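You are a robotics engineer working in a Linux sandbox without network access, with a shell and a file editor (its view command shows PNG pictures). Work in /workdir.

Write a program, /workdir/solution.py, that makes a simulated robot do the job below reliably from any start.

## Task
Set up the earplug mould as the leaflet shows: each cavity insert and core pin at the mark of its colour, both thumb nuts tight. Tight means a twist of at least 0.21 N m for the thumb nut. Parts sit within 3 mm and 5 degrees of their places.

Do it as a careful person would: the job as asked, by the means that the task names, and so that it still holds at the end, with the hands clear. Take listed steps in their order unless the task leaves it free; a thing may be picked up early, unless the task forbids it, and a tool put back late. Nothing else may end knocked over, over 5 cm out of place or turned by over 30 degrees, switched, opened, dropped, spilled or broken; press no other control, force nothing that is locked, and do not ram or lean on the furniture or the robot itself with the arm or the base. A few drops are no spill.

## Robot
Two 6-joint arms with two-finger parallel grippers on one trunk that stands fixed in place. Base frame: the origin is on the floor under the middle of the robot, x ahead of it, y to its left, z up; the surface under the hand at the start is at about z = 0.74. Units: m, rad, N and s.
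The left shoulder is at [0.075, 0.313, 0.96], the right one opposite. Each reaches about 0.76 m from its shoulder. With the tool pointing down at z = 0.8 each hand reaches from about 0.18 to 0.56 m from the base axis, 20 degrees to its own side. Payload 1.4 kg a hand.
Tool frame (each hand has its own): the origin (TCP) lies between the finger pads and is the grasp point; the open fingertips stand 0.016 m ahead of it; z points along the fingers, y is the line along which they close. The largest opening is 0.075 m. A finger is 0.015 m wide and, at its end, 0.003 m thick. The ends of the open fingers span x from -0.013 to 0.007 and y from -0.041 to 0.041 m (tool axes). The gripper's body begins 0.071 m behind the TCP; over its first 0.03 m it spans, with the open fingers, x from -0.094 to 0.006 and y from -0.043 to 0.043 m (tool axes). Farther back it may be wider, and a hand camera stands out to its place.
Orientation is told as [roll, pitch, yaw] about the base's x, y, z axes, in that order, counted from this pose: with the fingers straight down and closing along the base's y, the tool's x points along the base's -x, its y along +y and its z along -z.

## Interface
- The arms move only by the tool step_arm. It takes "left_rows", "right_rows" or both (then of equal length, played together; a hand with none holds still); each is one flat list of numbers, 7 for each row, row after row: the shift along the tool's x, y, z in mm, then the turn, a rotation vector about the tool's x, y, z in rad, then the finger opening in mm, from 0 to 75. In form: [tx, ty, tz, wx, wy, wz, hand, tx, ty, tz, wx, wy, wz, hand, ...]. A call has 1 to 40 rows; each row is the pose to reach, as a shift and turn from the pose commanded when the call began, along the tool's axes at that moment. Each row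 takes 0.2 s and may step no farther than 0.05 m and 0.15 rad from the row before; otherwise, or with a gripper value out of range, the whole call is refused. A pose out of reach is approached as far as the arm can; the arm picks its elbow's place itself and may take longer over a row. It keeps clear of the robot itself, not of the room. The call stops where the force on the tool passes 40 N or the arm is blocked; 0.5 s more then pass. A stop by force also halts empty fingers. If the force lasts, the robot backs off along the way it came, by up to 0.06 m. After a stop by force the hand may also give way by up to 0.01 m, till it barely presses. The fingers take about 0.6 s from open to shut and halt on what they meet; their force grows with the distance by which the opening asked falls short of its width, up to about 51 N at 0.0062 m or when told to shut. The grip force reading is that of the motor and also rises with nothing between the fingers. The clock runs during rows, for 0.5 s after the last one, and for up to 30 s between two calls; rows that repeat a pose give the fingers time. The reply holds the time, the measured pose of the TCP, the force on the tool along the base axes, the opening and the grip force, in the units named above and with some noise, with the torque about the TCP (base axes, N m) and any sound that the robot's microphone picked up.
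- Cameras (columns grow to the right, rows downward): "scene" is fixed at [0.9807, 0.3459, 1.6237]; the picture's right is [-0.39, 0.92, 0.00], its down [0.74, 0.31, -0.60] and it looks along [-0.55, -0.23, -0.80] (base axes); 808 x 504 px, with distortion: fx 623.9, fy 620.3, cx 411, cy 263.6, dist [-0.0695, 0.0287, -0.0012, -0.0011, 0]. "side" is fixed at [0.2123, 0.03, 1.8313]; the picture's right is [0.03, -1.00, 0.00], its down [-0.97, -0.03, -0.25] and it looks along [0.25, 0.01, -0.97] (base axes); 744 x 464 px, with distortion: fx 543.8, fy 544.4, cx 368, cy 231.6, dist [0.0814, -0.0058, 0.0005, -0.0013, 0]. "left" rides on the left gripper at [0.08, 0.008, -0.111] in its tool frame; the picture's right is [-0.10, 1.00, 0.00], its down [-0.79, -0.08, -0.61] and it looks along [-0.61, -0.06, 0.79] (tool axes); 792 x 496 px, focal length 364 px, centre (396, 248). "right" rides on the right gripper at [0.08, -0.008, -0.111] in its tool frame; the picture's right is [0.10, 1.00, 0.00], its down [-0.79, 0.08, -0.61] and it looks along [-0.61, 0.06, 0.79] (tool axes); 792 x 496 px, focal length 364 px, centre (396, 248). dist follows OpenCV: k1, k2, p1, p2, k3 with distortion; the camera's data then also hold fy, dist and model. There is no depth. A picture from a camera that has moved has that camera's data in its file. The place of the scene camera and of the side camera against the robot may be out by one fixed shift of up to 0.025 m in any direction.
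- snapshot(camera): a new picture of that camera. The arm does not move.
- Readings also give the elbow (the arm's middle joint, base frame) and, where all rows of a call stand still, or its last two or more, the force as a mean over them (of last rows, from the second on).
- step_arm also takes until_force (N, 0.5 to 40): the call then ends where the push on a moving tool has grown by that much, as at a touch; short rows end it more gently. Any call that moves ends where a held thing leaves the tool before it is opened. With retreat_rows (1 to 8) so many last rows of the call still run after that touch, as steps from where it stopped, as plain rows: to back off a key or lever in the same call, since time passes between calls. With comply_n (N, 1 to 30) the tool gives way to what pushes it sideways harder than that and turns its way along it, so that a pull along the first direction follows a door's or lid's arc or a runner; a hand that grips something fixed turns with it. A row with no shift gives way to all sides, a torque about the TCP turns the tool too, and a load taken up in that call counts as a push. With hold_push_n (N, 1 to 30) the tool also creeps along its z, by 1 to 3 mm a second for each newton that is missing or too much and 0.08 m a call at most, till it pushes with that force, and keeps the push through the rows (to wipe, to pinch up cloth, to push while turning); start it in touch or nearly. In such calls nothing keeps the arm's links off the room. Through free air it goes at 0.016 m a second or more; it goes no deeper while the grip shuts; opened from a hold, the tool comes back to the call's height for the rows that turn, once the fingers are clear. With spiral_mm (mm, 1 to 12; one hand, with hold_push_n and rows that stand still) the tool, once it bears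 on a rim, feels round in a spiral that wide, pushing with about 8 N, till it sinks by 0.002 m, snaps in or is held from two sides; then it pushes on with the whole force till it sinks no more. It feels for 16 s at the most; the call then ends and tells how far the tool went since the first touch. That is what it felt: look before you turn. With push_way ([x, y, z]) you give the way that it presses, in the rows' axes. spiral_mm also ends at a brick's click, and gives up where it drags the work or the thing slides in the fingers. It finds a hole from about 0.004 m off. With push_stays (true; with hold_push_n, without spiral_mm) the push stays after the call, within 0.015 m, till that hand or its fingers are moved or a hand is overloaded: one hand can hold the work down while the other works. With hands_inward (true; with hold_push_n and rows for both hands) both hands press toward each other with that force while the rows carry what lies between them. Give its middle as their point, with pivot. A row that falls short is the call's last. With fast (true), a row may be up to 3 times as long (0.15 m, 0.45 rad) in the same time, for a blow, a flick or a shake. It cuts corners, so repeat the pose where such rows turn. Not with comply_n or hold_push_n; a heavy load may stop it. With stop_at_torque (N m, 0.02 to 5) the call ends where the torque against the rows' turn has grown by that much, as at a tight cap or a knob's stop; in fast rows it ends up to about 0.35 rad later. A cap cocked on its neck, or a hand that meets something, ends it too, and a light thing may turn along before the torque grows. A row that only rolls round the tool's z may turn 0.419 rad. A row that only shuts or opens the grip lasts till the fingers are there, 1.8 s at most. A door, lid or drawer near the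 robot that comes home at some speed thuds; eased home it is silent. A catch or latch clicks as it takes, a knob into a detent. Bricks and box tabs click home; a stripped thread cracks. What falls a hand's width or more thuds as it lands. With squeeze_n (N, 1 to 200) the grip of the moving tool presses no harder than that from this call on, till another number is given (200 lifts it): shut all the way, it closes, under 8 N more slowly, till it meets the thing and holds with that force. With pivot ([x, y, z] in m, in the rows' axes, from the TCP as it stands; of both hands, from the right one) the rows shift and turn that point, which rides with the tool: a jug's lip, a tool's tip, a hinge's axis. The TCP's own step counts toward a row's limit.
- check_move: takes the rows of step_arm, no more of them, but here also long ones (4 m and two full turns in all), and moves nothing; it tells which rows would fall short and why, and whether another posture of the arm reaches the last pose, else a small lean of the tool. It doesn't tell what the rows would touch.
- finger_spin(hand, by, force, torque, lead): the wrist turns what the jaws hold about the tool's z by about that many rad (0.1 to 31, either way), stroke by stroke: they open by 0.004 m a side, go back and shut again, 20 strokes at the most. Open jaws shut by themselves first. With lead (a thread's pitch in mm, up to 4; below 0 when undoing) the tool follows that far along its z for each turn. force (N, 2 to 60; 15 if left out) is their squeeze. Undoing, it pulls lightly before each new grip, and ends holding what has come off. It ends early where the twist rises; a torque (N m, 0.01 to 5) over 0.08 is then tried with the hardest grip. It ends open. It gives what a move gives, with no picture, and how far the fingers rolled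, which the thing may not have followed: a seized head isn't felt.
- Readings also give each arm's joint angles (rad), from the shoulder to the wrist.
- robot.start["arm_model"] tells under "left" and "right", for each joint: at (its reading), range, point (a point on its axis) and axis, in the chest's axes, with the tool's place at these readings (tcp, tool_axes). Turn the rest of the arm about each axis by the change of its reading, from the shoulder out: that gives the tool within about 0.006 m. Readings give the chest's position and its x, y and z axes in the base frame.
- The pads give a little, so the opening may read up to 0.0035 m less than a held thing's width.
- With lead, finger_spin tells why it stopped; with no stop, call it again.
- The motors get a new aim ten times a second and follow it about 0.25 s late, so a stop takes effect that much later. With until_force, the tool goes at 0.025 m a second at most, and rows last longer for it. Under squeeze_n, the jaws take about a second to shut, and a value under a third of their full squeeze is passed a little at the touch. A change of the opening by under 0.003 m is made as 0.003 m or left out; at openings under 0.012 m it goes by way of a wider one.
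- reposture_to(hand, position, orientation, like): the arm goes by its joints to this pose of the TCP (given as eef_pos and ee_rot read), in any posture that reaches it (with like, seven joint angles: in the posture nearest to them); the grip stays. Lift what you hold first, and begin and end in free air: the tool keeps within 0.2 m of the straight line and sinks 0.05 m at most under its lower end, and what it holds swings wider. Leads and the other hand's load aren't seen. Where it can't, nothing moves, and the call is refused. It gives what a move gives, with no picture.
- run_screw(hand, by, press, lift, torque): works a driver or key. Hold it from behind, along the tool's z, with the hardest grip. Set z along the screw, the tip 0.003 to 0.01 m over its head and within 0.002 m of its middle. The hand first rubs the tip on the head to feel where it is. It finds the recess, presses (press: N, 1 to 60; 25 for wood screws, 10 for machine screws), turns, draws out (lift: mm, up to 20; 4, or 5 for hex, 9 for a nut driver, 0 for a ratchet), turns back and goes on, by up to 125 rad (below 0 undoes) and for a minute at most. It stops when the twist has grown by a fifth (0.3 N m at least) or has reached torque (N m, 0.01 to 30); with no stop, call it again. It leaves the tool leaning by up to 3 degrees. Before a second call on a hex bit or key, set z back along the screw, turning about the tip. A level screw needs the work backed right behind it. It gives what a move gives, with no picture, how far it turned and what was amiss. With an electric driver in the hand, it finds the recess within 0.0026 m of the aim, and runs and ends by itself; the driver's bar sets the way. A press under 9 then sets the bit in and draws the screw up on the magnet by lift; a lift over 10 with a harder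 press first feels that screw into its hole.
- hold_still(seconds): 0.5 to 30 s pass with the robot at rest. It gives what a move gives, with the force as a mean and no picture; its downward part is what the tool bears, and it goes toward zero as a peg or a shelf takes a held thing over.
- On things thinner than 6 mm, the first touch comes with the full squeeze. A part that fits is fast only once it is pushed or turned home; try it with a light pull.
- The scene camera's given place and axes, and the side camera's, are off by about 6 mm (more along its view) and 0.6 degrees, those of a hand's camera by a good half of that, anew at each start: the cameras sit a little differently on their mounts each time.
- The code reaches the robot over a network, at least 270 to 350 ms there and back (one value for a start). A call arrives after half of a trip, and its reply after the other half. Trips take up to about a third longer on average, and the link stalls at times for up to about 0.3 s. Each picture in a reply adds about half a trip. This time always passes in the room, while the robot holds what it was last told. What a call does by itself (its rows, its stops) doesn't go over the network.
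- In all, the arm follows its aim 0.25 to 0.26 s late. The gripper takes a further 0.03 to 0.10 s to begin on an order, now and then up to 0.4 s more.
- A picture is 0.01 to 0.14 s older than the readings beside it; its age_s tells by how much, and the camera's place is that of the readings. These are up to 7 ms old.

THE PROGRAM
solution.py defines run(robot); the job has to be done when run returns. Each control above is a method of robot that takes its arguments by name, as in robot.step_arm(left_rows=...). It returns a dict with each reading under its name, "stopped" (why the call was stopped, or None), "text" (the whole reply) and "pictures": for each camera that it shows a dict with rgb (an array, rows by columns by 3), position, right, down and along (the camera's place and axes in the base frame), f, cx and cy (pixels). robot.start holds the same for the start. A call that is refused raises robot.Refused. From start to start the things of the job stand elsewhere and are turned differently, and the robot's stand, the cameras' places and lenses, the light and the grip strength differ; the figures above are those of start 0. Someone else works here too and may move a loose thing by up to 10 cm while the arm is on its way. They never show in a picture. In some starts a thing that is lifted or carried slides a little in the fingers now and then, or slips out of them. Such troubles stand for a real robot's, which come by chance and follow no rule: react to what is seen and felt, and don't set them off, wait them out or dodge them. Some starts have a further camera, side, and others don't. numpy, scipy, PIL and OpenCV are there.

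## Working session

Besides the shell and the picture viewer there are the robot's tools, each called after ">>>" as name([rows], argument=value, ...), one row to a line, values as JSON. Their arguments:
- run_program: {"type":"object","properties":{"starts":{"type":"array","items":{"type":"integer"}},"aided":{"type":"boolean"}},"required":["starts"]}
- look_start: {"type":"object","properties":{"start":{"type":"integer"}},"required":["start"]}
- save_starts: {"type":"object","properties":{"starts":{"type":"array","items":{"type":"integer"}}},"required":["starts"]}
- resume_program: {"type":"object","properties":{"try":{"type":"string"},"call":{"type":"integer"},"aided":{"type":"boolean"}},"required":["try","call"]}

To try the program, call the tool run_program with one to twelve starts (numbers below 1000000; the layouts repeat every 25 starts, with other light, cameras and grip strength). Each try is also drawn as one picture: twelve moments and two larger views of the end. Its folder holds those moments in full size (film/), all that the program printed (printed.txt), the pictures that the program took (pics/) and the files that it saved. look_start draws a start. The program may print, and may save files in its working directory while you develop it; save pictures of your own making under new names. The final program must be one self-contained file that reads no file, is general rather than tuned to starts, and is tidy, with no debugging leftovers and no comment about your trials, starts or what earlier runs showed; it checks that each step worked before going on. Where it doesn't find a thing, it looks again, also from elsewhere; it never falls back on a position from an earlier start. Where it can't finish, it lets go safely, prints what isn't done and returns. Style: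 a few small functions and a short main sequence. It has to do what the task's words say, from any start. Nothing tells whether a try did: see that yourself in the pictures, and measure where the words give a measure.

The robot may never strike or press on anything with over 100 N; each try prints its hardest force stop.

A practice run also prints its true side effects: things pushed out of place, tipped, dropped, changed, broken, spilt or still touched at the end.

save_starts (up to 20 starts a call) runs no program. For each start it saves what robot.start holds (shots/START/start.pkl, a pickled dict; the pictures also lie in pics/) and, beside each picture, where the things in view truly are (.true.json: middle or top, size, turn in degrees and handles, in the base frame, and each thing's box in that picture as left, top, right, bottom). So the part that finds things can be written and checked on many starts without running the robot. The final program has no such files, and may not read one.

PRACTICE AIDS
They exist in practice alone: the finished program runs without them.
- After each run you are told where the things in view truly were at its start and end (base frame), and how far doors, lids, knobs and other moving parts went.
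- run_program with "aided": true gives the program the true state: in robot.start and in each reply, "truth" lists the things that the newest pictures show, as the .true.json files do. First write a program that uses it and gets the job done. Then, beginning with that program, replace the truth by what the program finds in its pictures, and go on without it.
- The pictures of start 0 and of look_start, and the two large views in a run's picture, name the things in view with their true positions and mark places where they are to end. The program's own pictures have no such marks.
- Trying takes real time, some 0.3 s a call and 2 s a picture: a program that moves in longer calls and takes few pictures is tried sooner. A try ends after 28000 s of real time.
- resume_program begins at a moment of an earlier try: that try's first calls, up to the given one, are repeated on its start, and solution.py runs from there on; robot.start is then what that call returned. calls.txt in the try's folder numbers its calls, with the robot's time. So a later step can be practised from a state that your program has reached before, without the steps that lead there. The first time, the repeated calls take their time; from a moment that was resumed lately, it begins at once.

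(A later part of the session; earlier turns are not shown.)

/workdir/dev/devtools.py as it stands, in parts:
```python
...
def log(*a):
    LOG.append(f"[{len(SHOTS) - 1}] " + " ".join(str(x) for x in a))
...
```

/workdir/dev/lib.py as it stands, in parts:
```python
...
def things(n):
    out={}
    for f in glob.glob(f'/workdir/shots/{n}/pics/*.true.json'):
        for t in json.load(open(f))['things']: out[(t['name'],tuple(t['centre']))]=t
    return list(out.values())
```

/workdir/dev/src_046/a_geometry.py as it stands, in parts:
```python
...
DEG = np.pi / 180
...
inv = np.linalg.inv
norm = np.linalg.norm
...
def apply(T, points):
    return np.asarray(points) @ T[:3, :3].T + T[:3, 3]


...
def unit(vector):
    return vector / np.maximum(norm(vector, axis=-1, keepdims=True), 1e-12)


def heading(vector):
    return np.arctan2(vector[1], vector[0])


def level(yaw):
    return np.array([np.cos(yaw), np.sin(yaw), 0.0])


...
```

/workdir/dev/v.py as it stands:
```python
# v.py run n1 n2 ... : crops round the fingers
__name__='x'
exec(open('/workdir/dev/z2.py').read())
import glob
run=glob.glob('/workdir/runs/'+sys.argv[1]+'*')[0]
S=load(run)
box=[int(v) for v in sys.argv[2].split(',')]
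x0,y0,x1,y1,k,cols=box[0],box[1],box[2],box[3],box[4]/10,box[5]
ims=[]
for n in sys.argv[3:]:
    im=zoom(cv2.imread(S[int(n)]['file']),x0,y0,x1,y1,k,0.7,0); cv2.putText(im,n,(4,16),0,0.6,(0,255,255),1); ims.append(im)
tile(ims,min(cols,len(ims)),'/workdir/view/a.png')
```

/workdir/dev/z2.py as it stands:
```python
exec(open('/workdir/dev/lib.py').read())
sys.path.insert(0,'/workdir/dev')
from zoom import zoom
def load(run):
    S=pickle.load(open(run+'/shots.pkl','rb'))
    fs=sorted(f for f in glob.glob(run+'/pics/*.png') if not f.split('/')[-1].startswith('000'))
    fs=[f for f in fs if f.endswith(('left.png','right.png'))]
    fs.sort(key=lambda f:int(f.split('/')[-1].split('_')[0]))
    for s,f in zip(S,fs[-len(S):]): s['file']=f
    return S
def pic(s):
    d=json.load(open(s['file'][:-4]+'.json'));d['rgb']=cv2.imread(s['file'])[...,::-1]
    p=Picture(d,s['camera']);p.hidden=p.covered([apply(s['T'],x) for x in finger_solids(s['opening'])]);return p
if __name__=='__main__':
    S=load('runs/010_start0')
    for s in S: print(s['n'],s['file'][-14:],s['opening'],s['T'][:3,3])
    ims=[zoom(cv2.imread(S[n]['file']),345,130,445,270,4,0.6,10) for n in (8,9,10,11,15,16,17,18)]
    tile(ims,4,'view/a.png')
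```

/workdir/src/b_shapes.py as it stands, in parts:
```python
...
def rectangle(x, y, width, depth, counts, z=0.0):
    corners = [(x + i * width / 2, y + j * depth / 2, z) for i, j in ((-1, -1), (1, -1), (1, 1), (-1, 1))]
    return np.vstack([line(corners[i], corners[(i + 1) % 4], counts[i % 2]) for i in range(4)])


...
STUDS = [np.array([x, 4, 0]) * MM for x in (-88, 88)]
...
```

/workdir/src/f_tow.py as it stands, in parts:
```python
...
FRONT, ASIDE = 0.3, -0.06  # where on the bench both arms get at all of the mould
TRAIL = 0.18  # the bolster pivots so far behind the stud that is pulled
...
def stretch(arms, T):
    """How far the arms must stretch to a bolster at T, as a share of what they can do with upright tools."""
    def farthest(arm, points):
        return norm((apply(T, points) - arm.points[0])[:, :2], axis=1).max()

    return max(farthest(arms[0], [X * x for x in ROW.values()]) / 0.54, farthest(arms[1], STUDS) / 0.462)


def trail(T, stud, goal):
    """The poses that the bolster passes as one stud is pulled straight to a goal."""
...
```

View /workdir/runs/053_start65/film.png

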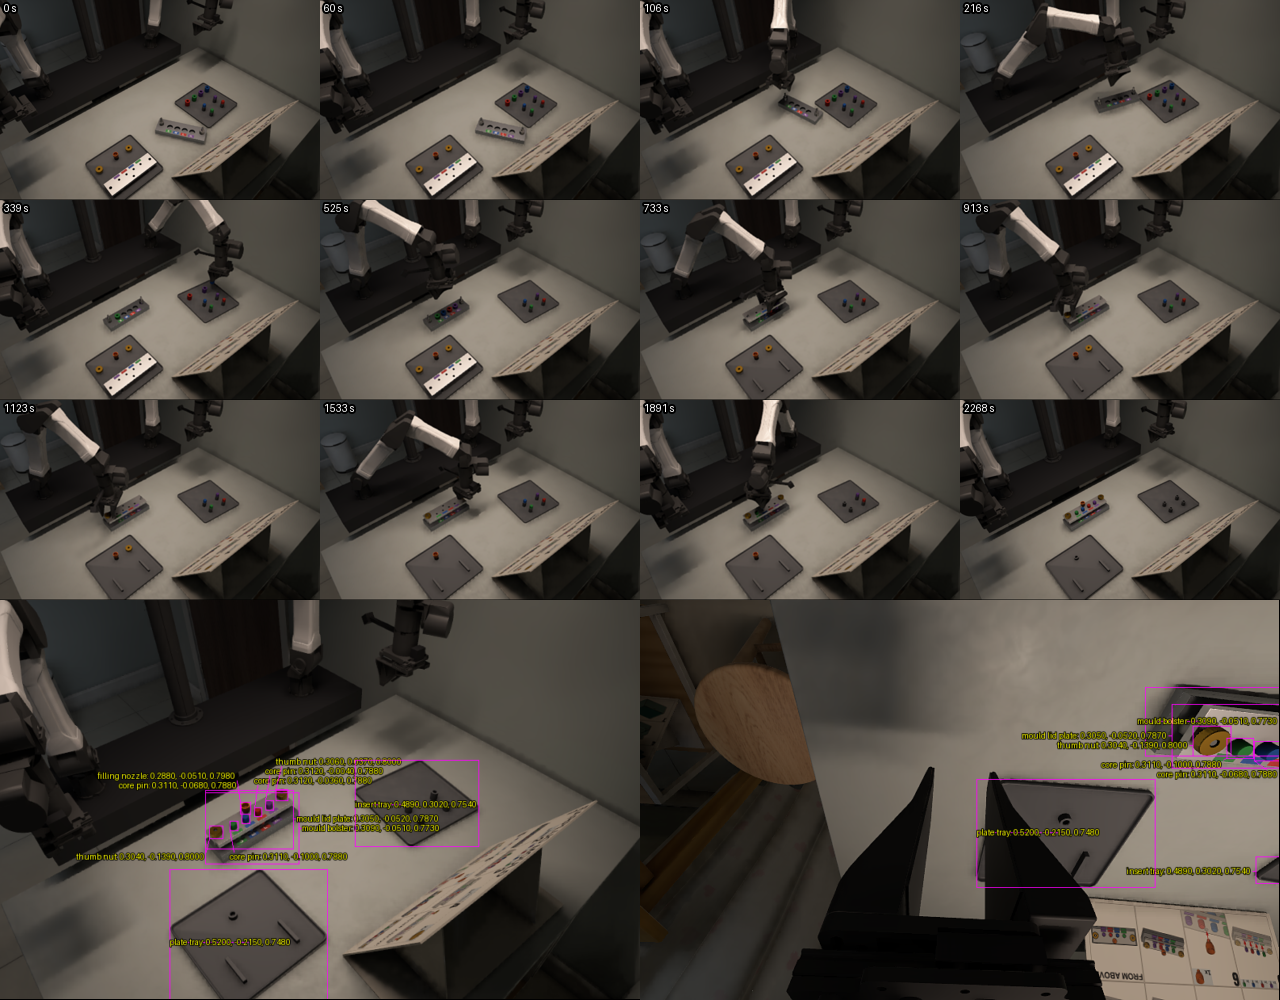

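```bash
cd /workdir; ls runs/053_start65 | head -30; cat dev/moved.py; ls dev exp; sed -n 13,48p runs/053_start65/log.txt | cut -c1-140
```

```text
c0.pkl
c103.pkl
c137.pkl
c15.pkl
c173.pkl
c211.pkl
c245.pkl
c28.pkl
c366.pkl
c601.pkl
c830.pkl
c875.pkl
c910.pkl
c947.pkl
c984.pkl
calls.txt
film
film.png
log.txt
moves.pkl
pics
printed.txt
shots.pkl
solution.py
exec(open('/workdir/dev/lib.py').read())
import re
for run in sorted(sum((glob.glob(f'runs/{p}*') for p in sys.argv[1:]),[])):
    n=int(run.split('start')[1])%25; th=things(n); out=[]
    S=pickle.load(open(run+'/shots.pkl','rb')); L=open(run+'/log.txt').read().split('\n'); cur=None; last=None; dropped=False
    for l in L:
        m=re.search(r'STEP (\w+) (.*) call',l)
        if m:
            cur=m.group(2); dropped=False
            if m.group(1)=='bring_near':
                k=int(l[1:l.index(']')]); b=[t for t in th if 'bolster' in t['name']]
                d=norm(S[k+1]['mould'][0][:2,3]-b[0]['centre'][:2])
                if d>0.025: out.append(('bolster',round(d*1000)))
        if 'left the tool' in l: dropped=True
        m=re.search(r'near [a-z ]+\[(.*?)\]',l)
        if m: last=np.array([float(x) for x in m.group(1).split()])/1000
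        if 'gripped' in l and last is not None and not dropped:
            key=cur.split()[-1]; d=min(norm(last[:2]-t['centre'][:2]) for t in th if key in t['name'] and 'tray' not in t['name'])
            if d>0.022: out.append((cur,round(d*1000)))
            last=None
    print(run[5:],out,'drops',sum('left the tool' in l and 'TROUBLE' in l for l in L))
dev:
Ts.pkl
__pycache__
an1.py
an2.py
base.py
build.sh
cal.pkl
cal0.py
cal1.py
cal2.py
col.py
devtools.py
ed.py
edge.py
fing0.py
fing1.py
fing2.py
fit0.py
fitp.py
fitp2.py
flip.py
flip2.py
flip3.py
flip4.py
fr.py
fr2.py
full.py
geo1.py
geo2.py
kin.py
lib.py
m1.py
m2.py
m3.py
mkdrop.sh
mkr.sh
mont.py
moved.py
mv.py
pres.pkl
pres.py
pres2.py
prof.py
prof2.py
q1.py
q2.py
q3.py
q4.py
q5.py
q6.py
q7.py
q8.py
q9.py
reach.py
rng.py
sheet.py
sm.py
sol_037.py
sol_039.py
src_042
src_045
src_046
t1.py
towfit.py
towsim.py
towsim2.py
towsim3.py
v.py
vt.py
vv.py
z1.py
z2.py
z3.py
z4.py
zoom.py

exp:
drop.py
e1.py
e10.py
e11.py
e12.py
e13.py
e14.py
e15.py
e16.py
e2.py
e3.py
e4.py
e5.py
e6.py
e7.py
e8.py
e9.py
full.py
rdrop.py
[15] STEP bring_near  call 28
[16]    learn 6 1.0 [-1.12  0.48 -0.38  0.94 -2.45 -0.73] [ -0.06  -1.3   -6.88  17.8    8.96 -59.82]
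[17]    learn 6 1.1 [-0.45 -0.06 -0.1  -0.01  1.34  0.4 ] [-0.   -6.58 -2.93 15.62 -3.57 75.66]
[18]    track [ 0.43 -1.38  0.67 -0.02  0.15 -0.03] 0.91 295
[18] collar 0.0206
[18]   tow [-8.21  1.96  0.  ] [-18.41   3.69  -0.  ] -0.9758364919353335
[18]   tow [-11.1    2.09   0.  ] [-22.21   1.03  -0.  ] -1.0509990563216665
[18]   tow [-13.19   2.21   0.  ] [-16.12   0.88  -0.  ] -1.4069738758386574
[18]   tow [-14.12   2.22   0.  ] [-7.19  0.09 -0.  ] -2.0511872492215977
[18]   tow [-14.02   2.06   0.  ] [ 0.78 -1.22 -0.  ] -2.561647730124794
[18]   tow [-14.07   1.97   0.  ] [-0.35 -0.69 -0.  ] -2.6011729791121097
[19]    learn 7 1.2 [ 0.93 -2.45 -0.73  0.78  0.15 -0.68] [ -0.06   0.56  -3.66  18.03  10.69 -56.  ]
[20]    learn 7 1.1 [-0.01  1.33  0.4   0.52  0.34  0.17] [-0.   -9.71  1.65 14.18 -3.03 76.95]
[21]    track [ 0.38 -1.97  0.88 -0.25 -0.    0.03] 0.94 269
[21] collar 0.0203
[21]   tow [-2.06 -5.44  0.  ] [-8.28  3.69 -0.  ] -1.752202939199976
[21]   tow [-3.51 -5.19  0.  ] [-11.18   1.92  -0.  ] -1.923588643083174
[22]    learn 8 1.2 [ 0.57  0.12 -0.48  0.42  0.06 -0.6 ] [ -0.06   1.11  -2.03  18.57  11.73 -53.61]
[23]    learn 8 1.2 [0.21 0.32 0.13 0.5  0.17 0.18] [ -0.   -10.45   3.05  13.62  -2.75  77.63]
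[24]    track [-1.19 -0.57 -0.68 -0.03  0.08 -0.3 ] 0.95 247
[24] collar 0.0203
[24]   tow [-5.27  3.51  0.  ] [-6.36 -4.04 -0.  ] -2.994129072143359
[24]   tow [-6.47  3.09  0.  ] [-9.24 -3.19 -0.  ] -2.8949493881779143
[24]   tow [-7.49  2.87  0.  ] [-7.86 -1.73 -0.  ] -2.5886867951216974
[24]   tow [-7.35  2.67  0.  ] [ 1.1  -1.52 -0.  ] -2.6546643353492216
[24]   tow [-6.56  2.72  0.  ] [ 6.07  0.36 -0.  ] -2.418969955431227
[25]    learn 9 1.3 [ 0.05  0.05 -0.34  1.51  0.28 -1.29] [ -0.07   2.39  -0.15  19.16  12.99 -50.99]
[26]    track [-2.35  1.17 -0.87 -0.21  0.21  0.39] 0.93 252
[26] collar 0.0206
[26]   tow [-0.58 -8.57  0.  ] [ -4.75 -19.8   -0.  ] -1.8121408924040017
[26]   tow [ -2.14 -11.86   0.  ] [-11.98 -25.26  -0.  ] -1.1960440339983114
[26]   tow [ -2.56 -11.77   0.  ] [-3.19  0.69 -0.  ] -1.1836691155211465
[26]   tow [ -2.81 -13.04   0.  ] [-1.98 -9.75 -0.  ] -0.9044001923820266
[26]   tow [ -2.46 -12.77   0.  ] [ 2.75  2.06 -0.  ] -0.8851836875530816
[26]   tow [ -2.2  -12.94   0.  ] [ 1.94 -1.34 -0.  ] -0.8804485798618034
[27]    learn 10 1.1 [ 1.43  0.16 -1.13  0.22  0.32 -0.75] [ -0.07   1.03   2.88  19.72  14.25 -47.5 ]
```

```bash
cd /workdir; cat dev/towsim3.py; cat dev/lib.py; python3 - <<'E'
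exec(open('/workdir/dev/lib.py').read())
S=pickle.load(open('runs/053_start65/shots.pkl','rb'))
for n in range(16,29):
    T=S[n]['mould'][0]; print(n,S[n]['side'],(T[:2,3]*1000).round(),round(heading(T[:3,0])/DEG,1))
for t in things(65%25):
    if 'tray' in t['name'] or 'bolster' in t['name']: print(t)
E
```

```text
__name__='x'
exec(open('/workdir/dev/towsim2.py').read())
for TRAIL in (0.14,0.21): sim(lambda a,T: next_tow(T))
TRAIL=0.18
sim(lambda a,T: next_tow(T),True)
import sys,glob,pickle,json,time
exec(''.join(open(f).read() for f in sorted(glob.glob('/workdir/src/*.py'))))
np.set_printoptions(precision=3,suppress=True,linewidth=170)
def campose(pic): return pose(Rotation.from_matrix(np.array([pic['right'],pic['down'],pic['along']]).T).as_matrix(),pic['position'])
def read_pose(r,side): return pose(Rotation.from_euler('xyz',r[side+'_ee_rot']).as_matrix()@DOWN,r[side+'_eef_pos'])
def render(pic,fits=(),box=None,k=1,pts=()):
    a=(np.clip(pic.rgb*.65,0,1)**.7*255).astype(np.uint8)[...,::-1]
    x0,y0,x1,y1=box or (0,0,792,496)
    a=cv2.resize(a[y0:y1,x0:x1],None,fx=k,fy=k,interpolation=cv2.INTER_CUBIC).copy()
    def dot(u,c): cv2.circle(a,tuple(np.clip(np.round((u-[x0,y0]+.5)*k-.5),-9e3,9e3).astype(int).tolist()),1 if k>1.5 else 0,c,-1)
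    for f in fits:
        if f is None: continue
        for u,v,g in zip(f.seen,f.visible,f.agrees):
            if v: dot(u,(0,255,0) if g else (0,0,255))
    for P in pts:
        for u in pic.project(P): dot(u,(0,255,255))
    return a
def tile(ims,cols,out):
    ims=list(ims)
    while len(ims)%cols: ims.append(ims[0]*0)
    cv2.imwrite(out,np.vstack([np.hstack(ims[i:i+cols]) for i in range(0,len(ims),cols)]))
U6 = np.r_[[1000] * 3, [57.3] * 3]
def log(*a): pass
class FakeRobot:
    def __init__(s,n): s.start=pickle.load(open(f'/workdir/shots/{n}/start.pkl','rb'))
def things(n):
    out={}
    for f in glob.glob(f'/workdir/shots/{n}/pics/*.true.json'):
        for t in json.load(open(f))['things']: out[(t['name'],tuple(t['centre']))]=t
    return list(out.values())
16 right [542.  59.] 31.4
17 left [542.  60.] 32.0
18 left [542.  61.] 31.7
19 right [379.  62.] 3.6
20 left [385.  82.] 13.3
21 left [383.  78.] 13.0
22 right [382.  50.] 26.2
23 left [384.  59.] 26.6
24 left [382.  56.] 26.6
25 right [325. 105.] 70.4
26 right [333. 108.] 71.4
27 right [313. -59.] 82.5
28 left [306. -52.] 89.1
{'name': 'mould bolster', 'centre': [0.545, 0.064, 0.773], 'size': [0.21, 0.068, 0.066], 'yaw': 32.0, 'tilt': 0, 'foot_top_z': [0.74, 0.806], 'box': [17, 233, 191, 361]}
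{'name': 'plate tray', 'centre': [0.52, -0.215, 0.748], 'size': [0.22, 0.22, 0.016], 'yaw': -90.0, 'tilt': 0, 'foot_top_z': [0.74, 0.756], 'box': [0, 285, 36, 332]}
{'name': 'insert tray', 'centre': [0.5, 0.276, 0.754], 'size': [0.22, 0.22, 0.028], 'yaw': -89.0, 'tilt': 0, 'foot_top_z': [0.74, 0.768], 'box': [141, 202, 341, 328]}
```

```bash
cd /workdir; cat dev/towsim2.py; cat dev/towsim.py | head -60; time python3 dev/towsim3.py | tail -32
```

```text
exec(open('/workdir/dev/lib.py').read())
def rect(T,w,d): return apply(T,rectangle(0,0,w,d,(30,30))[:,:3])
old=next_tow
def new(arms,T,F=0.29,SW=35,DY=0.0,X3=0.04):
    near, far = sorted(STUDS, key=lambda stud: apply(T, stud)[0])
    a, b = apply(T, near), apply(T, far)
    if a[0] > F + 0.04:
        return near, np.array([F, T[1, 3]])
    if abs(heading(b-a)) < (SW-6)*DEG:
        goals=[np.array([F-0.01, a[1]-d]) for d in np.arange(0.02,0.2,0.01)]
        for g in goals:
            E=trail(T,near,g)[-1]
            if stretch(arms,E)<0.96 or heading(apply(E,far)-apply(E,near))>SW*DEG: return near,g
    if b[0] > F + 0.09:
        return far, np.array([F+X3, b[1]+DY])
    stud=min(STUDS,key=lambda s: apply(T,s)[1])
    goals = [np.array([F, y]) for y in np.arange(-0.17, 0.08, 0.01)]
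    goals.sort(key=lambda goal: abs(goal[1] - apply(T, stud)[1]))
    return stud, min(goals, key=lambda goal: max(stretch(arms, trail(T, stud, goal)[-1]), 0.955))
L=[]
for i in range(25):
    r=FakeRobot(i); arms=[Arm(r,'left'),Arm(r,'right')]
    th={t['name']:t for t in things(i)}
    P=lambda t:pose(rot(t['yaw']*DEG*Z),[*t['centre'][:2],BOLSTER_TOP])
    L.append((arms,P(th['mould bolster']),[P(th[n]) for n in('insert tray','plate tray') if n in th]))
def sim(f,plan=False):
    res=[]
    for arms,T,trays in L:
        clear=[1,1];minx=1;n=0;out=[]
        for k in range(6):
            if stretch(arms,T)<1: break
            stud,goal=f(arms,T);ps=trail(T,stud,goal);n+=1
            if plan:
                try: arm,yaw,lean=plan_tow(arms,ps,stud); out.append(arm.side[0]+str(lean))
                except Mishap: out.append('STUCK')
            for B in ps:
                for j,tr in enumerate(trays): clear[j]=min(clear[j],(np.abs(apply(inv(tr),rect(B,210,68))[:,:2]).max(axis=1)-.11).min())
                minx=min(minx,rect(B,210,68)[:,0].min())
            T=B
        res.append((clear[0]*1000,clear[1]*1000,minx*1000,n,stretch(arms,T)))
        if plan: print(out,T[:2,3],round(heading(T[:3,0])/DEG),np.round(res[-1],2))
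    res=np.array(res); print('insert',np.sort(res[:,0])[:4].round(),'plate',np.sort(res[:,1])[:6].round(),'minx',res[:,2].min().round(),'tows',np.bincount(res[:,3].astype(int)),'stretch',res[:,4].max().round(2))
if __name__=='__main__':
    sim(old)
    for F in (0.3,0.285):
        for SW in (28,35,42):
            for DY in (0,-0.02):
                print(F,SW,DY,end=' '); sim(partial(new,F=F,SW=SW,DY=DY))
exec(open('/workdir/dev/lib.py').read())
def rect(T,w,d): return apply(T,rectangle(0,0,w,d,(30,30))[:,:3])
for i in range(25):
    r=FakeRobot(i); arms=[Arm(r,'left'),Arm(r,'right')]
    th={t['name']:t for t in things(i)}; nuts=np.array([t['centre'] for t in things(i) if 'nut' in t['name']])
    P=lambda t:pose(rot(t['yaw']*DEG*Z),[*t['centre'][:2],BOLSTER_TOP])
    T=T0=P(th['mould bolster']);trays=[P(th[n]) for n in('insert tray','plate tray') if n in th]
    out=[];t0=time.time()
    for k in range(4):
        if stretch(arms,T)<1: break
        stud,goal=next_tow(arms,T);ps=trail(T,stud,goal);clear=1
        try: arm,yaw,lean=plan_tow(arms,ps,stud)
        except Mishap: out.append('STUCK');break
        for B in ps:
            for tr in trays: clear=min(clear,(np.abs(apply(inv(tr),rect(B,210,68))[:,:2]).max(axis=1)-.11).min())
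            clear=min(clear,norm(rect(B,210,68)[:,None,:2]-nuts[:,:2],axis=2).min()-.014)
        T=B;out.append('%s y %d lean %d clear %d'%(arm.side[0],goal[1]*1000,lean,clear*1000))
    print(i,T0[:2,3],round(heading(T0[:3,0])/DEG),out,T[:2,3],round(heading(T[:3,0])/DEG),round(stretch(arms,T),2))
insert [11. 13. 14. 19.] plate [ 9. 12. 22. 22. 23. 23.] minx 252.0 tows [ 0  1  2  2 20] stretch 1.0
insert [ 3.  7.  8. 10.] plate [-7. -5.  2.  6. 12. 13.] minx 222.0 tows [ 0  1  2  4 18] stretch 1.0
['l5', 'l5', 'l5', 'r5'] [ 0.304 -0.06 ] -95 [ 30.1   25.43 238.99   4.     0.9 ]
['r5', 'r5', 'l5', 'r5'] [ 0.318 -0.062] 81 [ 26.39  26.22 245.62   4.     0.91]
['l10', 'r5', 'r5'] [ 0.317 -0.026] 69 [ 47.69  26.06 245.42   3.     0.99]
['r5', 'r5', 'l5', 'r5'] [ 0.31  -0.061] -99 [ 34.37  22.36 239.23   4.     0.91]
['l30', 'l5', 'l5', 'r5'] [ 0.305 -0.06 ] -96 [  6.74  43.91 239.18   4.     0.9 ]
['r5', 'r5', 'r5'] [ 0.317 -0.024] 69 [ 31.72  48.06 245.44   3.     0.99]
['l5', 'r5', 'r5'] [ 0.309 -0.018] -111 [ 34.15  49.24 238.89   3.     1.  ]
['l5'] [ 0.369 -0.056] -23 [ 19.48   2.18 260.31   1.     0.97]
['r5', 'r5', 'r5'] [ 0.317 -0.104] 69 [ 24.25  36.79 245.4    3.     0.94]
['r5', 'l5', 'l5', 'r5'] [ 0.314 -0.061] 84 [ 11.01  32.2  245.64   4.     0.9 ]
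['l5', 'l5', 'r5', 'r5'] [ 0.311 -0.061] -100 [ 49.69  24.99 238.85   4.     0.92]
['l5', 'l5', 'l5', 'r5'] [ 0.304 -0.06 ] -95 [ 15.62  61.17 238.91   4.     0.9 ]
['r5', 'r5', 'r5', 'r5'] [ 0.319 -0.062] 80 [ 55.15  29.31 245.46   4.     0.92]
['r5', 'r5'] [ 0.366 -0.104] -153 [ 49.02  58.52 258.45   2.     0.98]
['l5', 'l5', 'l5', 'r5'] [ 0.309 -0.06 ] -98 [ 66.7    9.48 238.9    4.     0.91]
['l10', 'l5', 'l5', 'r5'] [ 0.313 -0.061] 84 [  8.16  61.25 245.47   4.     0.9 ]
['l5', 'l5', 'l5', 'r5'] [ 0.314 -0.061] 83 [ 32.08  31.16 245.33   4.     0.9 ]
['l5', 'l5', 'l5', 'r5'] [ 0.309 -0.06 ] -99 [ 43.55  12.69 238.85   4.     0.91]
['l5', 'l5', 'l5', 'r5'] [ 0.309 -0.06 ] -99 [ 50.94  17.13 238.91   4.     0.91]
['l5', 'l5', 'l5', 'r5'] [ 0.316 -0.061] 82 [110.43  15.72 245.43   4.     0.91]
['r5', 'r5', 'r5', 'r5'] [ 0.312 -0.061] -101 [ 36.68  34.64 238.92   4.     0.92]
['l5', 'l5', 'l5', 'r5'] [ 0.31 -0.06] 86 [ 12.39  41.82 245.54   4.     0.89]
['l5', 'l5', 'l5', 'r5'] [ 0.308 -0.06 ] -98 [ 24.6   19.11 238.58   4.     0.91]
['l5', 'l5', 'l5', 'r5'] [ 0.31 -0.06] 86 [ 25.33  94.03 245.44   4.     0.89]
['l5', 'l5', 'l5', 'r5'] [ 0.304 -0.06 ] -95 [  33.23 1000.    238.98    4.      0.9 ]
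insert [ 7.  8. 11. 12.] plate [ 2.  9. 13. 16. 17. 19.] minx 239.0 tows [ 0  1  1  4 19] stretch 1.0
real	0m8.849s
user	0m8.615s
sys	0m0.162s
```

```bash
cd /workdir; cat > dev/towsim4.py <<'E'
__name__='x'
exec(open('/workdir/dev/towsim2.py').read())
RE=rectangle(0,0,210,68,(16,6))[:,:3]
def make(A1=20,D2=0.09,A2=55,SW=72,LEN=1.0,lane=None,F1=0.01,F2=0.01):
    def f(T,y0,mid):
        near, far = sorted(STUDS, key=lambda stud: apply(T, stud)[0])
        front, back = apply(T, near), apply(T, far)
        angle = heading(back - front)
        y={None:T[1,3],'own':y0,'mid':mid}[lane]
        if front[0] > FRONT + 0.04: return near, np.array([FRONT - F1, y])
        if abs(angle) < A1 * DEG: return near, np.array([FRONT - F2, (back[1] if lane is None else y) - D2])
        if abs(angle) < A2 * DEG: return far, (front + LEN*norm(back - front) * level(np.copysign(SW * DEG, angle)))[:2]
        way = np.sign(ASIDE - T[1, 3])
        return max(STUDS, key=lambda stud: way * apply(T, stud)[1]), np.array([FRONT, ASIDE + way * 0.088])
    return f
def noisy(f,N=12):
    global TRAIL
    rng=np.random.default_rng(0); res=[]
    for arms,T0,trays in L:
      mid=np.mean([t[1,3] for t in trays]) if len(trays)==2 else T0[1,3]
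      for rep in range(N):
        T=T0; clear=[1,1];minx=1;n=0
        for k in range(8):
            if stretch(arms,T)<1: break
            stud,goal=f(T,T0[1,3],mid); TRAIL=rng.uniform(0.16,0.28)
            way=unit(goal-apply(T,stud)[:2]); goal=goal-way*rng.uniform(-0.003,0.015)+rng.uniform(-0.004,0.004,2)
            ps=trail(T,stud,goal);n+=1
            P=np.vstack([apply(B,RE) for B in ps[::2]+ps[-1:]])
            for j,tr in enumerate(trays): clear[j]=min(clear[j],(np.abs(apply(inv(tr),P)[:,:2]).max(axis=1)-.11).min())
            minx=min(minx,P[:,0].min()); T=B=ps[-1]
        res.append((clear[0]*1000,clear[1]*1000,minx*1000,n))
    res=np.array(res); c=res[:,:2].min(axis=1)
    print('insert',np.percentile(res[:,0],[0,3,10]).round(),'plate',np.percentile(res[:,1],[0,3,10]).round(),'touch',(c<0).mean().round(3),'minx',res[:,2].min().round(),'tows',np.bincount(res[:,3].astype(int)))
for kw in eval(sys.argv[1]):
    print(kw,end=' '); noisy(make(**kw))
E
time python3 dev/towsim4.py "[{},dict(SW=80),dict(SW=88),dict(SW=80,LEN=.9),dict(SW=80,lane='own'),dict(SW=80,lane='mid'),dict(SW=80,A1=25,D2=.1),dict(SW=80,A1=25,D2=.11),dict(SW=88,A1=15,D2=.08),dict(SW=88,LEN=.85)]"
```

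```text
{} insert [-15.  -5.   9.] plate [-24. -13.  -1.] touch 0.157 minx 180.0 tows [  0  12  16  42 137  81  12]
{'SW': 80} insert [-13.  -1.  11.] plate [-25. -15.  -5.] touch 0.18 minx 187.0 tows [  0  13  21  65 164  37]
{'SW': 88} insert [-9.  3. 15.] plate [-22. -15.  -2.] touch 0.133 minx 173.0 tows [  0  13  20  76 169  22]
{'SW': 80, 'LEN': 0.9} insert [-8.  4. 19.] plate [-25. -13.  -4.] touch 0.147 minx 151.0 tows [  0  12  20  73 164  30   1]
{'SW': 80, 'lane': 'own'} insert [-12.  -3.  20.] plate [-15.  -6.   3.] touch 0.117 minx 167.0 tows [  0  12  26  59 123  16   4   6  54]
{'SW': 80, 'lane': 'mid'} insert [-8. -1. 21.] plate [-19.  -4.  15.] touch 0.09 minx 181.0 tows [  0  12  19  65 111  13   5   9  66]
{'SW': 80, 'A1': 25, 'D2': 0.1} insert [-12.   8.  21.] plate [-36. -18.  -5.] touch 0.19 minx 190.0 tows [  0  12  18  53 150  67]
{'SW': 80, 'A1': 25, 'D2': 0.11} insert [-6.  8. 19.] plate [-46. -25. -13.] touch 0.21 minx 191.0 tows [  0  12  27  77 164  20]
{'SW': 88, 'A1': 15, 'D2': 0.08} insert [-9. -4. 10.] plate [-23.  -9.   5.] touch 0.107 minx 140.0 tows [  0  13  32  93 158   4]
{'SW': 88, 'LEN': 0.85} insert [-5.  4. 21.] plate [-34. -13.  -5.] touch 0.157 minx 129.0 tows [  0  12  18 108 144  18]
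real	0m6.513s
user	0m6.422s
sys	0m0.170s
```

```bash
cd /workdir; time python3 dev/towsim4.py "[dict(SW=s,A1=a,D2=d,A2=b) for s in (80,88) for a,d in ((10,.06),(12,.07),(15,.07),(15,.08),(18,.08),(18,.09)) for b in (55,45)]"
```

```text
{'SW': 80, 'A1': 10, 'D2': 0.06, 'A2': 55} insert [-17.  -8.   0.] plate [-25. -10.   2.] touch 0.187 minx 145.0 tows [  0  12  43  69 123  51   2]
{'SW': 80, 'A1': 10, 'D2': 0.06, 'A2': 45} insert [-12.  -7.  -3.] plate [-26. -15.   3.] touch 0.197 minx 174.0 tows [  0  12  37  86 159   6]
{'SW': 80, 'A1': 12, 'D2': 0.07, 'A2': 55} insert [-11.  -6.   0.] plate [-28.  -7.   3.] touch 0.183 minx 147.0 tows [  0  12  34  60 162  30   2]
{'SW': 80, 'A1': 12, 'D2': 0.07, 'A2': 45} insert [-12.  -7.   1.] plate [-26. -11.   5.] touch 0.17 minx 181.0 tows [  0  12  35  73 173   7]
{'SW': 80, 'A1': 15, 'D2': 0.07, 'A2': 55} insert [-11.  -6.   5.] plate [-15.  -5.   3.] touch 0.15 minx 155.0 tows [  0  12  28  49 153  53   5]
{'SW': 80, 'A1': 15, 'D2': 0.07, 'A2': 45} insert [-12.  -6.   5.] plate [-19.  -5.   2.] touch 0.153 minx 176.0 tows [  0  12  29  49 167  43]
{'SW': 80, 'A1': 15, 'D2': 0.08, 'A2': 55} insert [-14.  -7.   4.] plate [-18.  -6.   1.] touch 0.163 minx 157.0 tows [  0  13  27  67 164  29]
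{'SW': 80, 'A1': 15, 'D2': 0.08, 'A2': 45} insert [-12.  -5.   7.] plate [-22. -11.   4.] touch 0.127 minx 178.0 tows [  0  12  26  69 185   8]
{'SW': 80, 'A1': 18, 'D2': 0.08, 'A2': 55} insert [-11.  -3.   9.] plate [-24.  -9.   1.] touch 0.13 minx 156.0 tows [  0  12  25  46 158  55   4]
{'SW': 80, 'A1': 18, 'D2': 0.08, 'A2': 45} insert [-11.  -5.   9.] plate [-18.  -9.   0.] touch 0.15 minx 186.0 tows [  0  12  23  47 162  56]
{'SW': 80, 'A1': 18, 'D2': 0.09, 'A2': 55} insert [-14.  -5.  11.] plate [-23. -15.  -2.] touch 0.18 minx 161.0 tows [  0  13  21  76 176  14]
{'SW': 80, 'A1': 18, 'D2': 0.09, 'A2': 45} insert [-14.  -5.  11.] plate [-23. -15.  -1.] touch 0.167 minx 181.0 tows [  0  13  22  78 179   8]
{'SW': 88, 'A1': 10, 'D2': 0.06, 'A2': 55} insert [-16.  -4.   4.] plate [-18. -13.   7.] touch 0.13 minx 126.0 tows [  0  12  35  86 157  10]
{'SW': 88, 'A1': 10, 'D2': 0.06, 'A2': 45} insert [-14.  -5.   1.] plate [-18. -11.   8.] touch 0.143 minx 161.0 tows [  0  12  36  96 153   3]
{'SW': 88, 'A1': 12, 'D2': 0.07, 'A2': 55} insert [-15.  -4.   2.] plate [-23.  -1.   8.] touch 0.113 minx 143.0 tows [  0  12  33  94 153   8]
{'SW': 88, 'A1': 12, 'D2': 0.07, 'A2': 45} insert [-15.  -4.   3.] plate [-23.  -4.   7.] touch 0.117 minx 162.0 tows [  0  12  37  94 153   4]
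{'SW': 88, 'A1': 15, 'D2': 0.07, 'A2': 55} insert [-9. -4.  5.] plate [-18.  -6.   4.] touch 0.133 minx 137.0 tows [  0  13  28  73 158  28]
{'SW': 88, 'A1': 15, 'D2': 0.07, 'A2': 45} insert [-9. -4.  5.] plate [-18.  -6.   4.] touch 0.13 minx 159.0 tows [  0  13  28  73 158  28]
{'SW': 88, 'A1': 15, 'D2': 0.08, 'A2': 55} insert [-9. -4. 10.] plate [-23.  -9.   5.] touch 0.107 minx 140.0 tows [  0  13  32  93 158   4]
{'SW': 88, 'A1': 15, 'D2': 0.08, 'A2': 45} insert [-9. -4. 10.] plate [-23.  -2.   6.] touch 0.09 minx 171.0 tows [  0  13  31  94 157   5]
{'SW': 88, 'A1': 18, 'D2': 0.08, 'A2': 55} insert [-9. -1. 12.] plate [-19.  -9.   1.] touch 0.13 minx 163.0 tows [  0  12  23  65 161  39]
{'SW': 88, 'A1': 18, 'D2': 0.08, 'A2': 45} insert [-9. -1. 12.] plate [-19.  -9.   1.] touch 0.13 minx 163.0 tows [  0  12  23  65 161  39]
{'SW': 88, 'A1': 18, 'D2': 0.09, 'A2': 55} insert [-9. -2. 13.] plate [-23. -12.  -3.] touch 0.147 minx 169.0 tows [  0  13  23  94 164   6]
{'SW': 88, 'A1': 18, 'D2': 0.09, 'A2': 45} insert [-9. -2. 13.] plate [-23. -12.  -3.] touch 0.147 minx 169.0 tows [  0  13  23  94 164   6]
real	0m15.215s
user	0m15.003s
sys	0m0.118s
```

```bash
cd /workdir; python3 dev/moved.py 045 046 048 049 053; awk '/STEP fit_part nozzle/,0' runs/053_start65/log.txt | grep -v "held\|track" | cut -c1-150 | head -90
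```

```text
045_start36 [] drops 2
045_start39 [('nozzle', 25)] drops 0
045_start40 [] drops 0
045_start41 [] drops 1
045_start42 [('lid', 26), ('thumb nut', 42), ('thumb nut', 45), ('nozzle', 43)] drops 0
045_start43 [('green insert', 46), ('thumb nut', 25), ('nozzle', 27)] drops 0
046_start44 [] drops 0
046_start45 [('blue insert', 45)] drops 0
046_start46 [] drops 0
046_start54 [('green insert', 55)] drops 1
046_start67 [] drops 0
048_start47 [('thumb nut', 27)] drops 0
048_start48 [] drops 0
048_start49 [] drops 0
048_start50 [('green insert', 48), ('nozzle', 22)] drops 0
048_start51 [] drops 0
048_start52 [('red insert', 23), ('purple insert', 24), ('green pin', 24)] drops 0
048_start53 [] drops 0
048_start55 [] drops 1
048_start56 [] drops 0
048_start57 [('green insert', 62)] drops 0
049_start58 [('green insert', 235), ('blue insert', 244), ('blue insert', 241), ('blue insert', 482), ('blue insert', 470), ('red insert', 86), ('red insert', 210), ('lid', 378), ('lid', 378), ('lid', 378), ('lid', 378), ('lid', 379)] drops 0
049_start59 [('thumb nut', 125), ('thumb nut', 153), ('thumb nut', 245), ('thumb nut', 158), ('thumb nut', 159), ('thumb nut', 243)] drops 0
049_start60 [('green insert', 230), ('red insert', 284), ('red insert', 175), ('lid', 239), ('lid', 238)] drops 0
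049_start61 [('red insert', 334)] drops 1
053_start62 [] drops 0
053_start63 [] drops 0
053_start64 [('purple insert', 66), ('lid', 23), ('nozzle', 24)] drops 0
053_start65 [('green insert', 23), ('blue insert', 33), ('red insert', 25), ('blue pin', 26), ('purple pin', 23)] drops 0
053_start66 [('thumb nut', 54)] drops 0
053_start68 [] drops 0
053_start69 [] drops 0
053_start70 [('thumb nut', 74)] drops 0
[203] STEP fit_part nozzle call 984
[204]    blob 421 0.95 [ 469.91 -224.92  737.76    0.      0.      1.  ]
[204]   plan nozzle [ 469.91 -224.92  737.76] [0. 0. 1.] clear 47.0 turn 0 slant 25 [ 0.42  0.08 -0.91]
[205]    blob 1652 1.04 [ 469.69 -220.15  742.12    0.      0.      1.  ]
[205]    blob 122 0 False
[206]   near nozzle [ 469.17 -219.89  741.76] [0. 0. 1.] 0.94
[207]   near nozzle [ 468.61 -220.11  741.63] [0. 0. 1.] 0.98
[208]   near nozzle [ 468.36 -220.14  741.49] [0.   0.01 1.  ] 0.94
[208]   gripped 0.0185
[209]   place clear 0.0028400075161847706 turn 10.117955617867235 view 105 slant 25.345105994934997
[210]    learn 16 0.8 [ 1.01  3.02  0.87  0.72  2.72 -1.53] [ -0.11   2.3    7.76  21.27  26.42 -40.19]
[211]   at [-2.18  2.66 25.41]
[212]   at [-2.87  0.92  4.58]
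[213]   at [-0.86  1.08  2.05]
[213]    trim 1 [0.07 0.19 0.02]
[214]   at [ 0.71 -0.24  0.64]
[214]   touch 0.6395955441049275
[214]    seek [ 0.71 -0.24  0.64] 1.5
[214]    seek [ 0.43 -0.28  0.39] 1.8
[214]    seek [ 0.41 -0.25  0.36] 2.2
[214]    seek [ 0.14 -0.78  0.39] 2.3
[214]    seek [1.11 0.35 0.41] 2.5
[214]    seek [ 0.54 -0.21  0.25] 3.0
[214]    seek [ 8.57 -8.89  1.33] 2.4
[215]   at [ 10.02 -10.41  25.48]
[216]   at [ 0.37 -0.1   6.56]
[217]   at [-2.03 -0.28  1.27]
[217]    trim 11 [0.39 0.14 0.02]
[218]   at [ 0.69 -0.05  0.73]
[218]   touch 0.7299914468642601
[218]    seek [ 0.69 -0.05  0.73] 1.5
[218]    seek [0.58 0.04 0.46] 1.8
[218]    seek [ 0.66 -0.03  0.46] 2.3
[218]    seek [ 0.73 -0.56  0.53] 2.6
[218]    seek [1.72 0.59 0.57] 2.9
[218]    seek [ 0.95 -0.06  0.22] 3.5
[218]    seek [ 4.54 -8.24  1.32] 2.9
[219]   at [  4.8  -10.48  25.19]
[220]   at [0.03 1.07 7.27]
[221]   at [0.03 0.06 3.09]
[221]    trim 6 [0.07 0.07 0.01]
[222]   at [0.54 0.07 0.68]
[222]   touch 0.6774415882609686
[222]    seek [0.54 0.07 0.68] 1.5
[222]    seek [ 0.28 -0.19  0.62] 1.7
[222]    seek [ 0.09 -0.02  0.15] 2.1
[222]    seek [ 0.82 -1.14  0.48] 2.2
[222]    seek [ 1.39 -0.31  0.43] 2.8
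[222]    seek [ 0.98 -0.78  0.41] 3.4
[222]    seek [ 6.36 -3.48  1.23] 2.8
[223]   at [ 6.34 -3.18 23.77]
[224]   at [-0.49 -0.81  7.4 ]
[225]   at [ 0.41 -0.77  3.15]
[225]    trim 4 [0.13 0.01 0.01]
[226]   at [0.72 0.11 0.67]
[226]   touch 0.6665977394107875
[226]    seek [0.72 0.11 0.67] 1.5
[226]    seek [0.74 0.09 0.63] 1.9
[226]    seek [0.69 0.14 0.49] 2.4
[226]    seek [ 0.67 -0.21  0.58] 2.9
[226]    seek [2.07 0.66 0.7 ] 3.2
[226]    seek [ 1.02 -0.07  0.56] 3.8
[226]    seek [ 9.31 -9.11  1.31] 3.2
[226] TROUBLE the nozzle does not go in
[226]   place clear 0.002788407804841738 turn 69.74947923698622 view 227 slant 25.904626044603337
[227]    learn 17 0.9 [-1.32 -0.31  0.09 -0.21 -0.62  0.24] [ -0.12   4.16   7.36  18.22  24.61 -41.81]
[228]   at [-0.18 -2.28 29.61]
[229]   at [ 0.7  -1.71  8.55]
[230]   at [ 1.17 -1.98  3.7 ]
[230]    trim 3 [0.03 0.26 0.  ]
[231]   at [-0.63  0.35 -4.44]
[231]   touch -4.437120552352153
[231]    seek [-0.63  0.35 -4.44] 1.5
[231]    down 0.13208380761958566 -0.2679546115509166
[231]    down -0.2679546115509166 -0.43296918842283294
[232]   at [ 0.19 -0.1  -0.09]
[233]  seated [0.32 1.94]
```

```bash
cd /workdir; cat > dev/touch.py <<'E'
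import glob,re,sys,numpy as np,collections
np.set_printoptions(precision=2,suppress=True,linewidth=170)
st=collections.defaultdict(list)
for run in sorted(sum((glob.glob(f'runs/{p}*') for p in sys.argv[1:]),[])):
    L=open(run+'/log.txt').read().split('\n'); cur=None; touches=[]; last=None; view=None
    for l in L+['STEP x y call']:
        m=re.search(r'STEP (\w+) (.*) call',l)
        if m:
            if touches:
                st[cur.split()[-1]].append((len(touches),touches[0][2]<-3.5,last,touches[0]))
                if len(touches)>1: print(run[5:],cur,view,[tuple(t[:2].round(1).tolist()) for t in touches],'->',last)
            cur=m.group(2); touches=[]; view=[]
        m=re.search(r'  at \[(.*?)\]',l)
        if m: last=np.array([float(x) for x in m.group(1).split()])
        m=re.search(r'turn (\S+) view (\d+)',l)
        if m: view.append((round(float(m.group(1))),int(m.group(2))))
        if ' touch ' in l: touches.append(last)
for k,v in st.items():
    F=np.array([x[2] for x in v]); T=np.array([x[3] for x in v])
    print(k,len(v),'attempts',np.bincount([x[0] for x in v]),'direct',np.mean([x[1] for x in v]).round(2),'final',F.mean(0),F.std(0))
E
python3 dev/touch.py 045 046 048 053
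```

```text
053_start65 nozzle [(10, 105), (70, 227)] [(0.7, -0.2), (0.7, -0.0), (0.5, 0.1), (0.7, 0.1), (-0.6, 0.4)] -> [ 0.19 -0.1  -0.09]
053_start66 green pin [(-70, 163)] [(0.0, -4.0), (1.3, 0.3)] -> [-0.81 -0.04 -0.17]
insert 116 attempts [  0 116] direct 0.59 final [0.07 0.02 0.2 ] [0.38 0.35 0.32]
nut 58 attempts [ 0 58] direct 0.62 final [ 0.23 -0.2  -0.19] [0.7  0.45 0.51]
pin 116 attempts [  0 115   1] direct 0.9 final [ 0.16  0.18 -0.15] [0.61 0.7  0.43]
nozzle 29 attempts [ 0 28  0  0  0  1] direct 0.76 final [-0.07  0.34 -0.49] [0.49 0.57 0.29]
```

```bash
cd /workdir; for d in runs/04[568]_start* runs/053*; do awk -v d=$(basename $d) '/STEP fit_lid/{on=1} /STEP fit_nut/{on=0} on&&/trim/{t++} on&&/down /{n++} on&&/seek/{s++; if(s==1) f=$0} on&&/loose/{l++} END{print d, "attempts",t,"downs",n,"seeks",s,"loose",l+0, f}' $d/log.txt; done; python3 dev/v.py 053_start65 0,0,792,496,6,2 85 86 88 92
```

```text
045_start36 attempts 1 downs 2 seeks 1 loose 4 [88]    seek [ 1.82 -0.8  -5.44] 1.5
045_start39 attempts 1 downs 1 seeks 1 loose 5 [80]    seek [ 1.62 -0.   -8.08] 1.5
045_start40 attempts 1 downs 1 seeks 1 loose 4 [84]    seek [-1.98  0.41 -7.4 ] 1.5
045_start41 attempts 1 downs 2 seeks 1 loose 4 [101]    seek [-2.23  0.52 -5.48] 1.5
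045_start42 attempts 1 downs 3 seeks 1 loose 4 [81]    seek [ 1.94 -0.23 -5.15] 1.5
045_start43 attempts 1 downs 1 seeks 1 loose 4 [84]    seek [ 1.84 -0.28 -6.35] 1.5
046_start44 attempts 2 downs 12 seeks 2 loose 8 [90]    seek [-1.46  0.64 -6.38] 1.5
046_start45 attempts 1 downs 2 seeks 1 loose 2 [88]    seek [ 2.37 -1.33 -6.79] 1.5
046_start46 attempts 1 downs 4 seeks 1 loose 4 [86]    seek [-1.94  1.8  -8.72] 1.5
046_start54 attempts 1 downs 2 seeks 1 loose 4 [90]    seek [ 1.63 -1.36 -7.08] 1.5
046_start67 attempts 1 downs 2 seeks 1 loose 4 [87]    seek [ 2.03 -1.24 -6.04] 1.5
048_start47 attempts 1 downs 1 seeks 1 loose 5 [84]    seek [-1.33  1.72 -7.24] 1.5
048_start48 attempts 2 downs 12 seeks 2 loose 6 [87]    seek [-0.97  1.18 -9.21] 1.5
048_start49 attempts 1 downs 1 seeks 1 loose 1 [93]    seek [ 1.64 -1.23 -7.52] 1.5
048_start50 attempts 1 downs 2 seeks 1 loose 0 [91]    seek [ 1.1  -0.79 -8.94] 1.5
048_start51 attempts 1 downs 2 seeks 1 loose 4 [84]    seek [-1.51  1.08 -6.2 ] 1.5
048_start52 attempts 2 downs 11 seeks 2 loose 6 [89]    seek [-1.4   0.8  -6.68] 1.5
048_start53 attempts 1 downs 2 seeks 1 loose 0 [84]    seek [ 1.98 -1.34 -6.  ] 1.5
048_start55 attempts 1 downs 1 seeks 1 loose 0 [90]    seek [-1.88  1.19 -6.11] 1.5
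048_start56 attempts 1 downs 1 seeks 1 loose 4 [82]    seek [ 2.02 -0.87 -6.98] 1.5
048_start57 attempts 1 downs 2 seeks 1 loose 1 [88]    seek [-1.26 -1.7  -5.78] 1.5
053_start62 attempts 1 downs 6 seeks 1 loose 1 [83]    seek [-2.69  1.3  -8.83] 1.5
053_start63 attempts 1 downs 2 seeks 1 loose 2 [80]    seek [ 1.79 -0.12 -4.77] 1.5
053_start64 attempts 1 downs 1 seeks 1 loose 4 [90]    seek [ 1.07 -0.47 -8.76] 1.5
053_start65 attempts 5 downs 44 seeks 5 loose 6 [87]    seek [-2.12  1.51 -8.47] 1.5
053_start66 attempts 1 downs 2 seeks 1 loose 4 [90]    seek [-1.79  1.51 -8.36] 1.5
053_start68 attempts 1 downs 2 seeks 1 loose 4 [85]    seek [ 2.36 -1.24 -6.11] 1.5
053_start69 attempts 1 downs 4 seeks 1 loose 4 [87]    seek [-1.8   1.15 -6.28] 1.5
053_start70 attempts 2 downs 3 seeks 11 loose 6 [86]    seek [-0.51  0.14  0.13] 1.5
```

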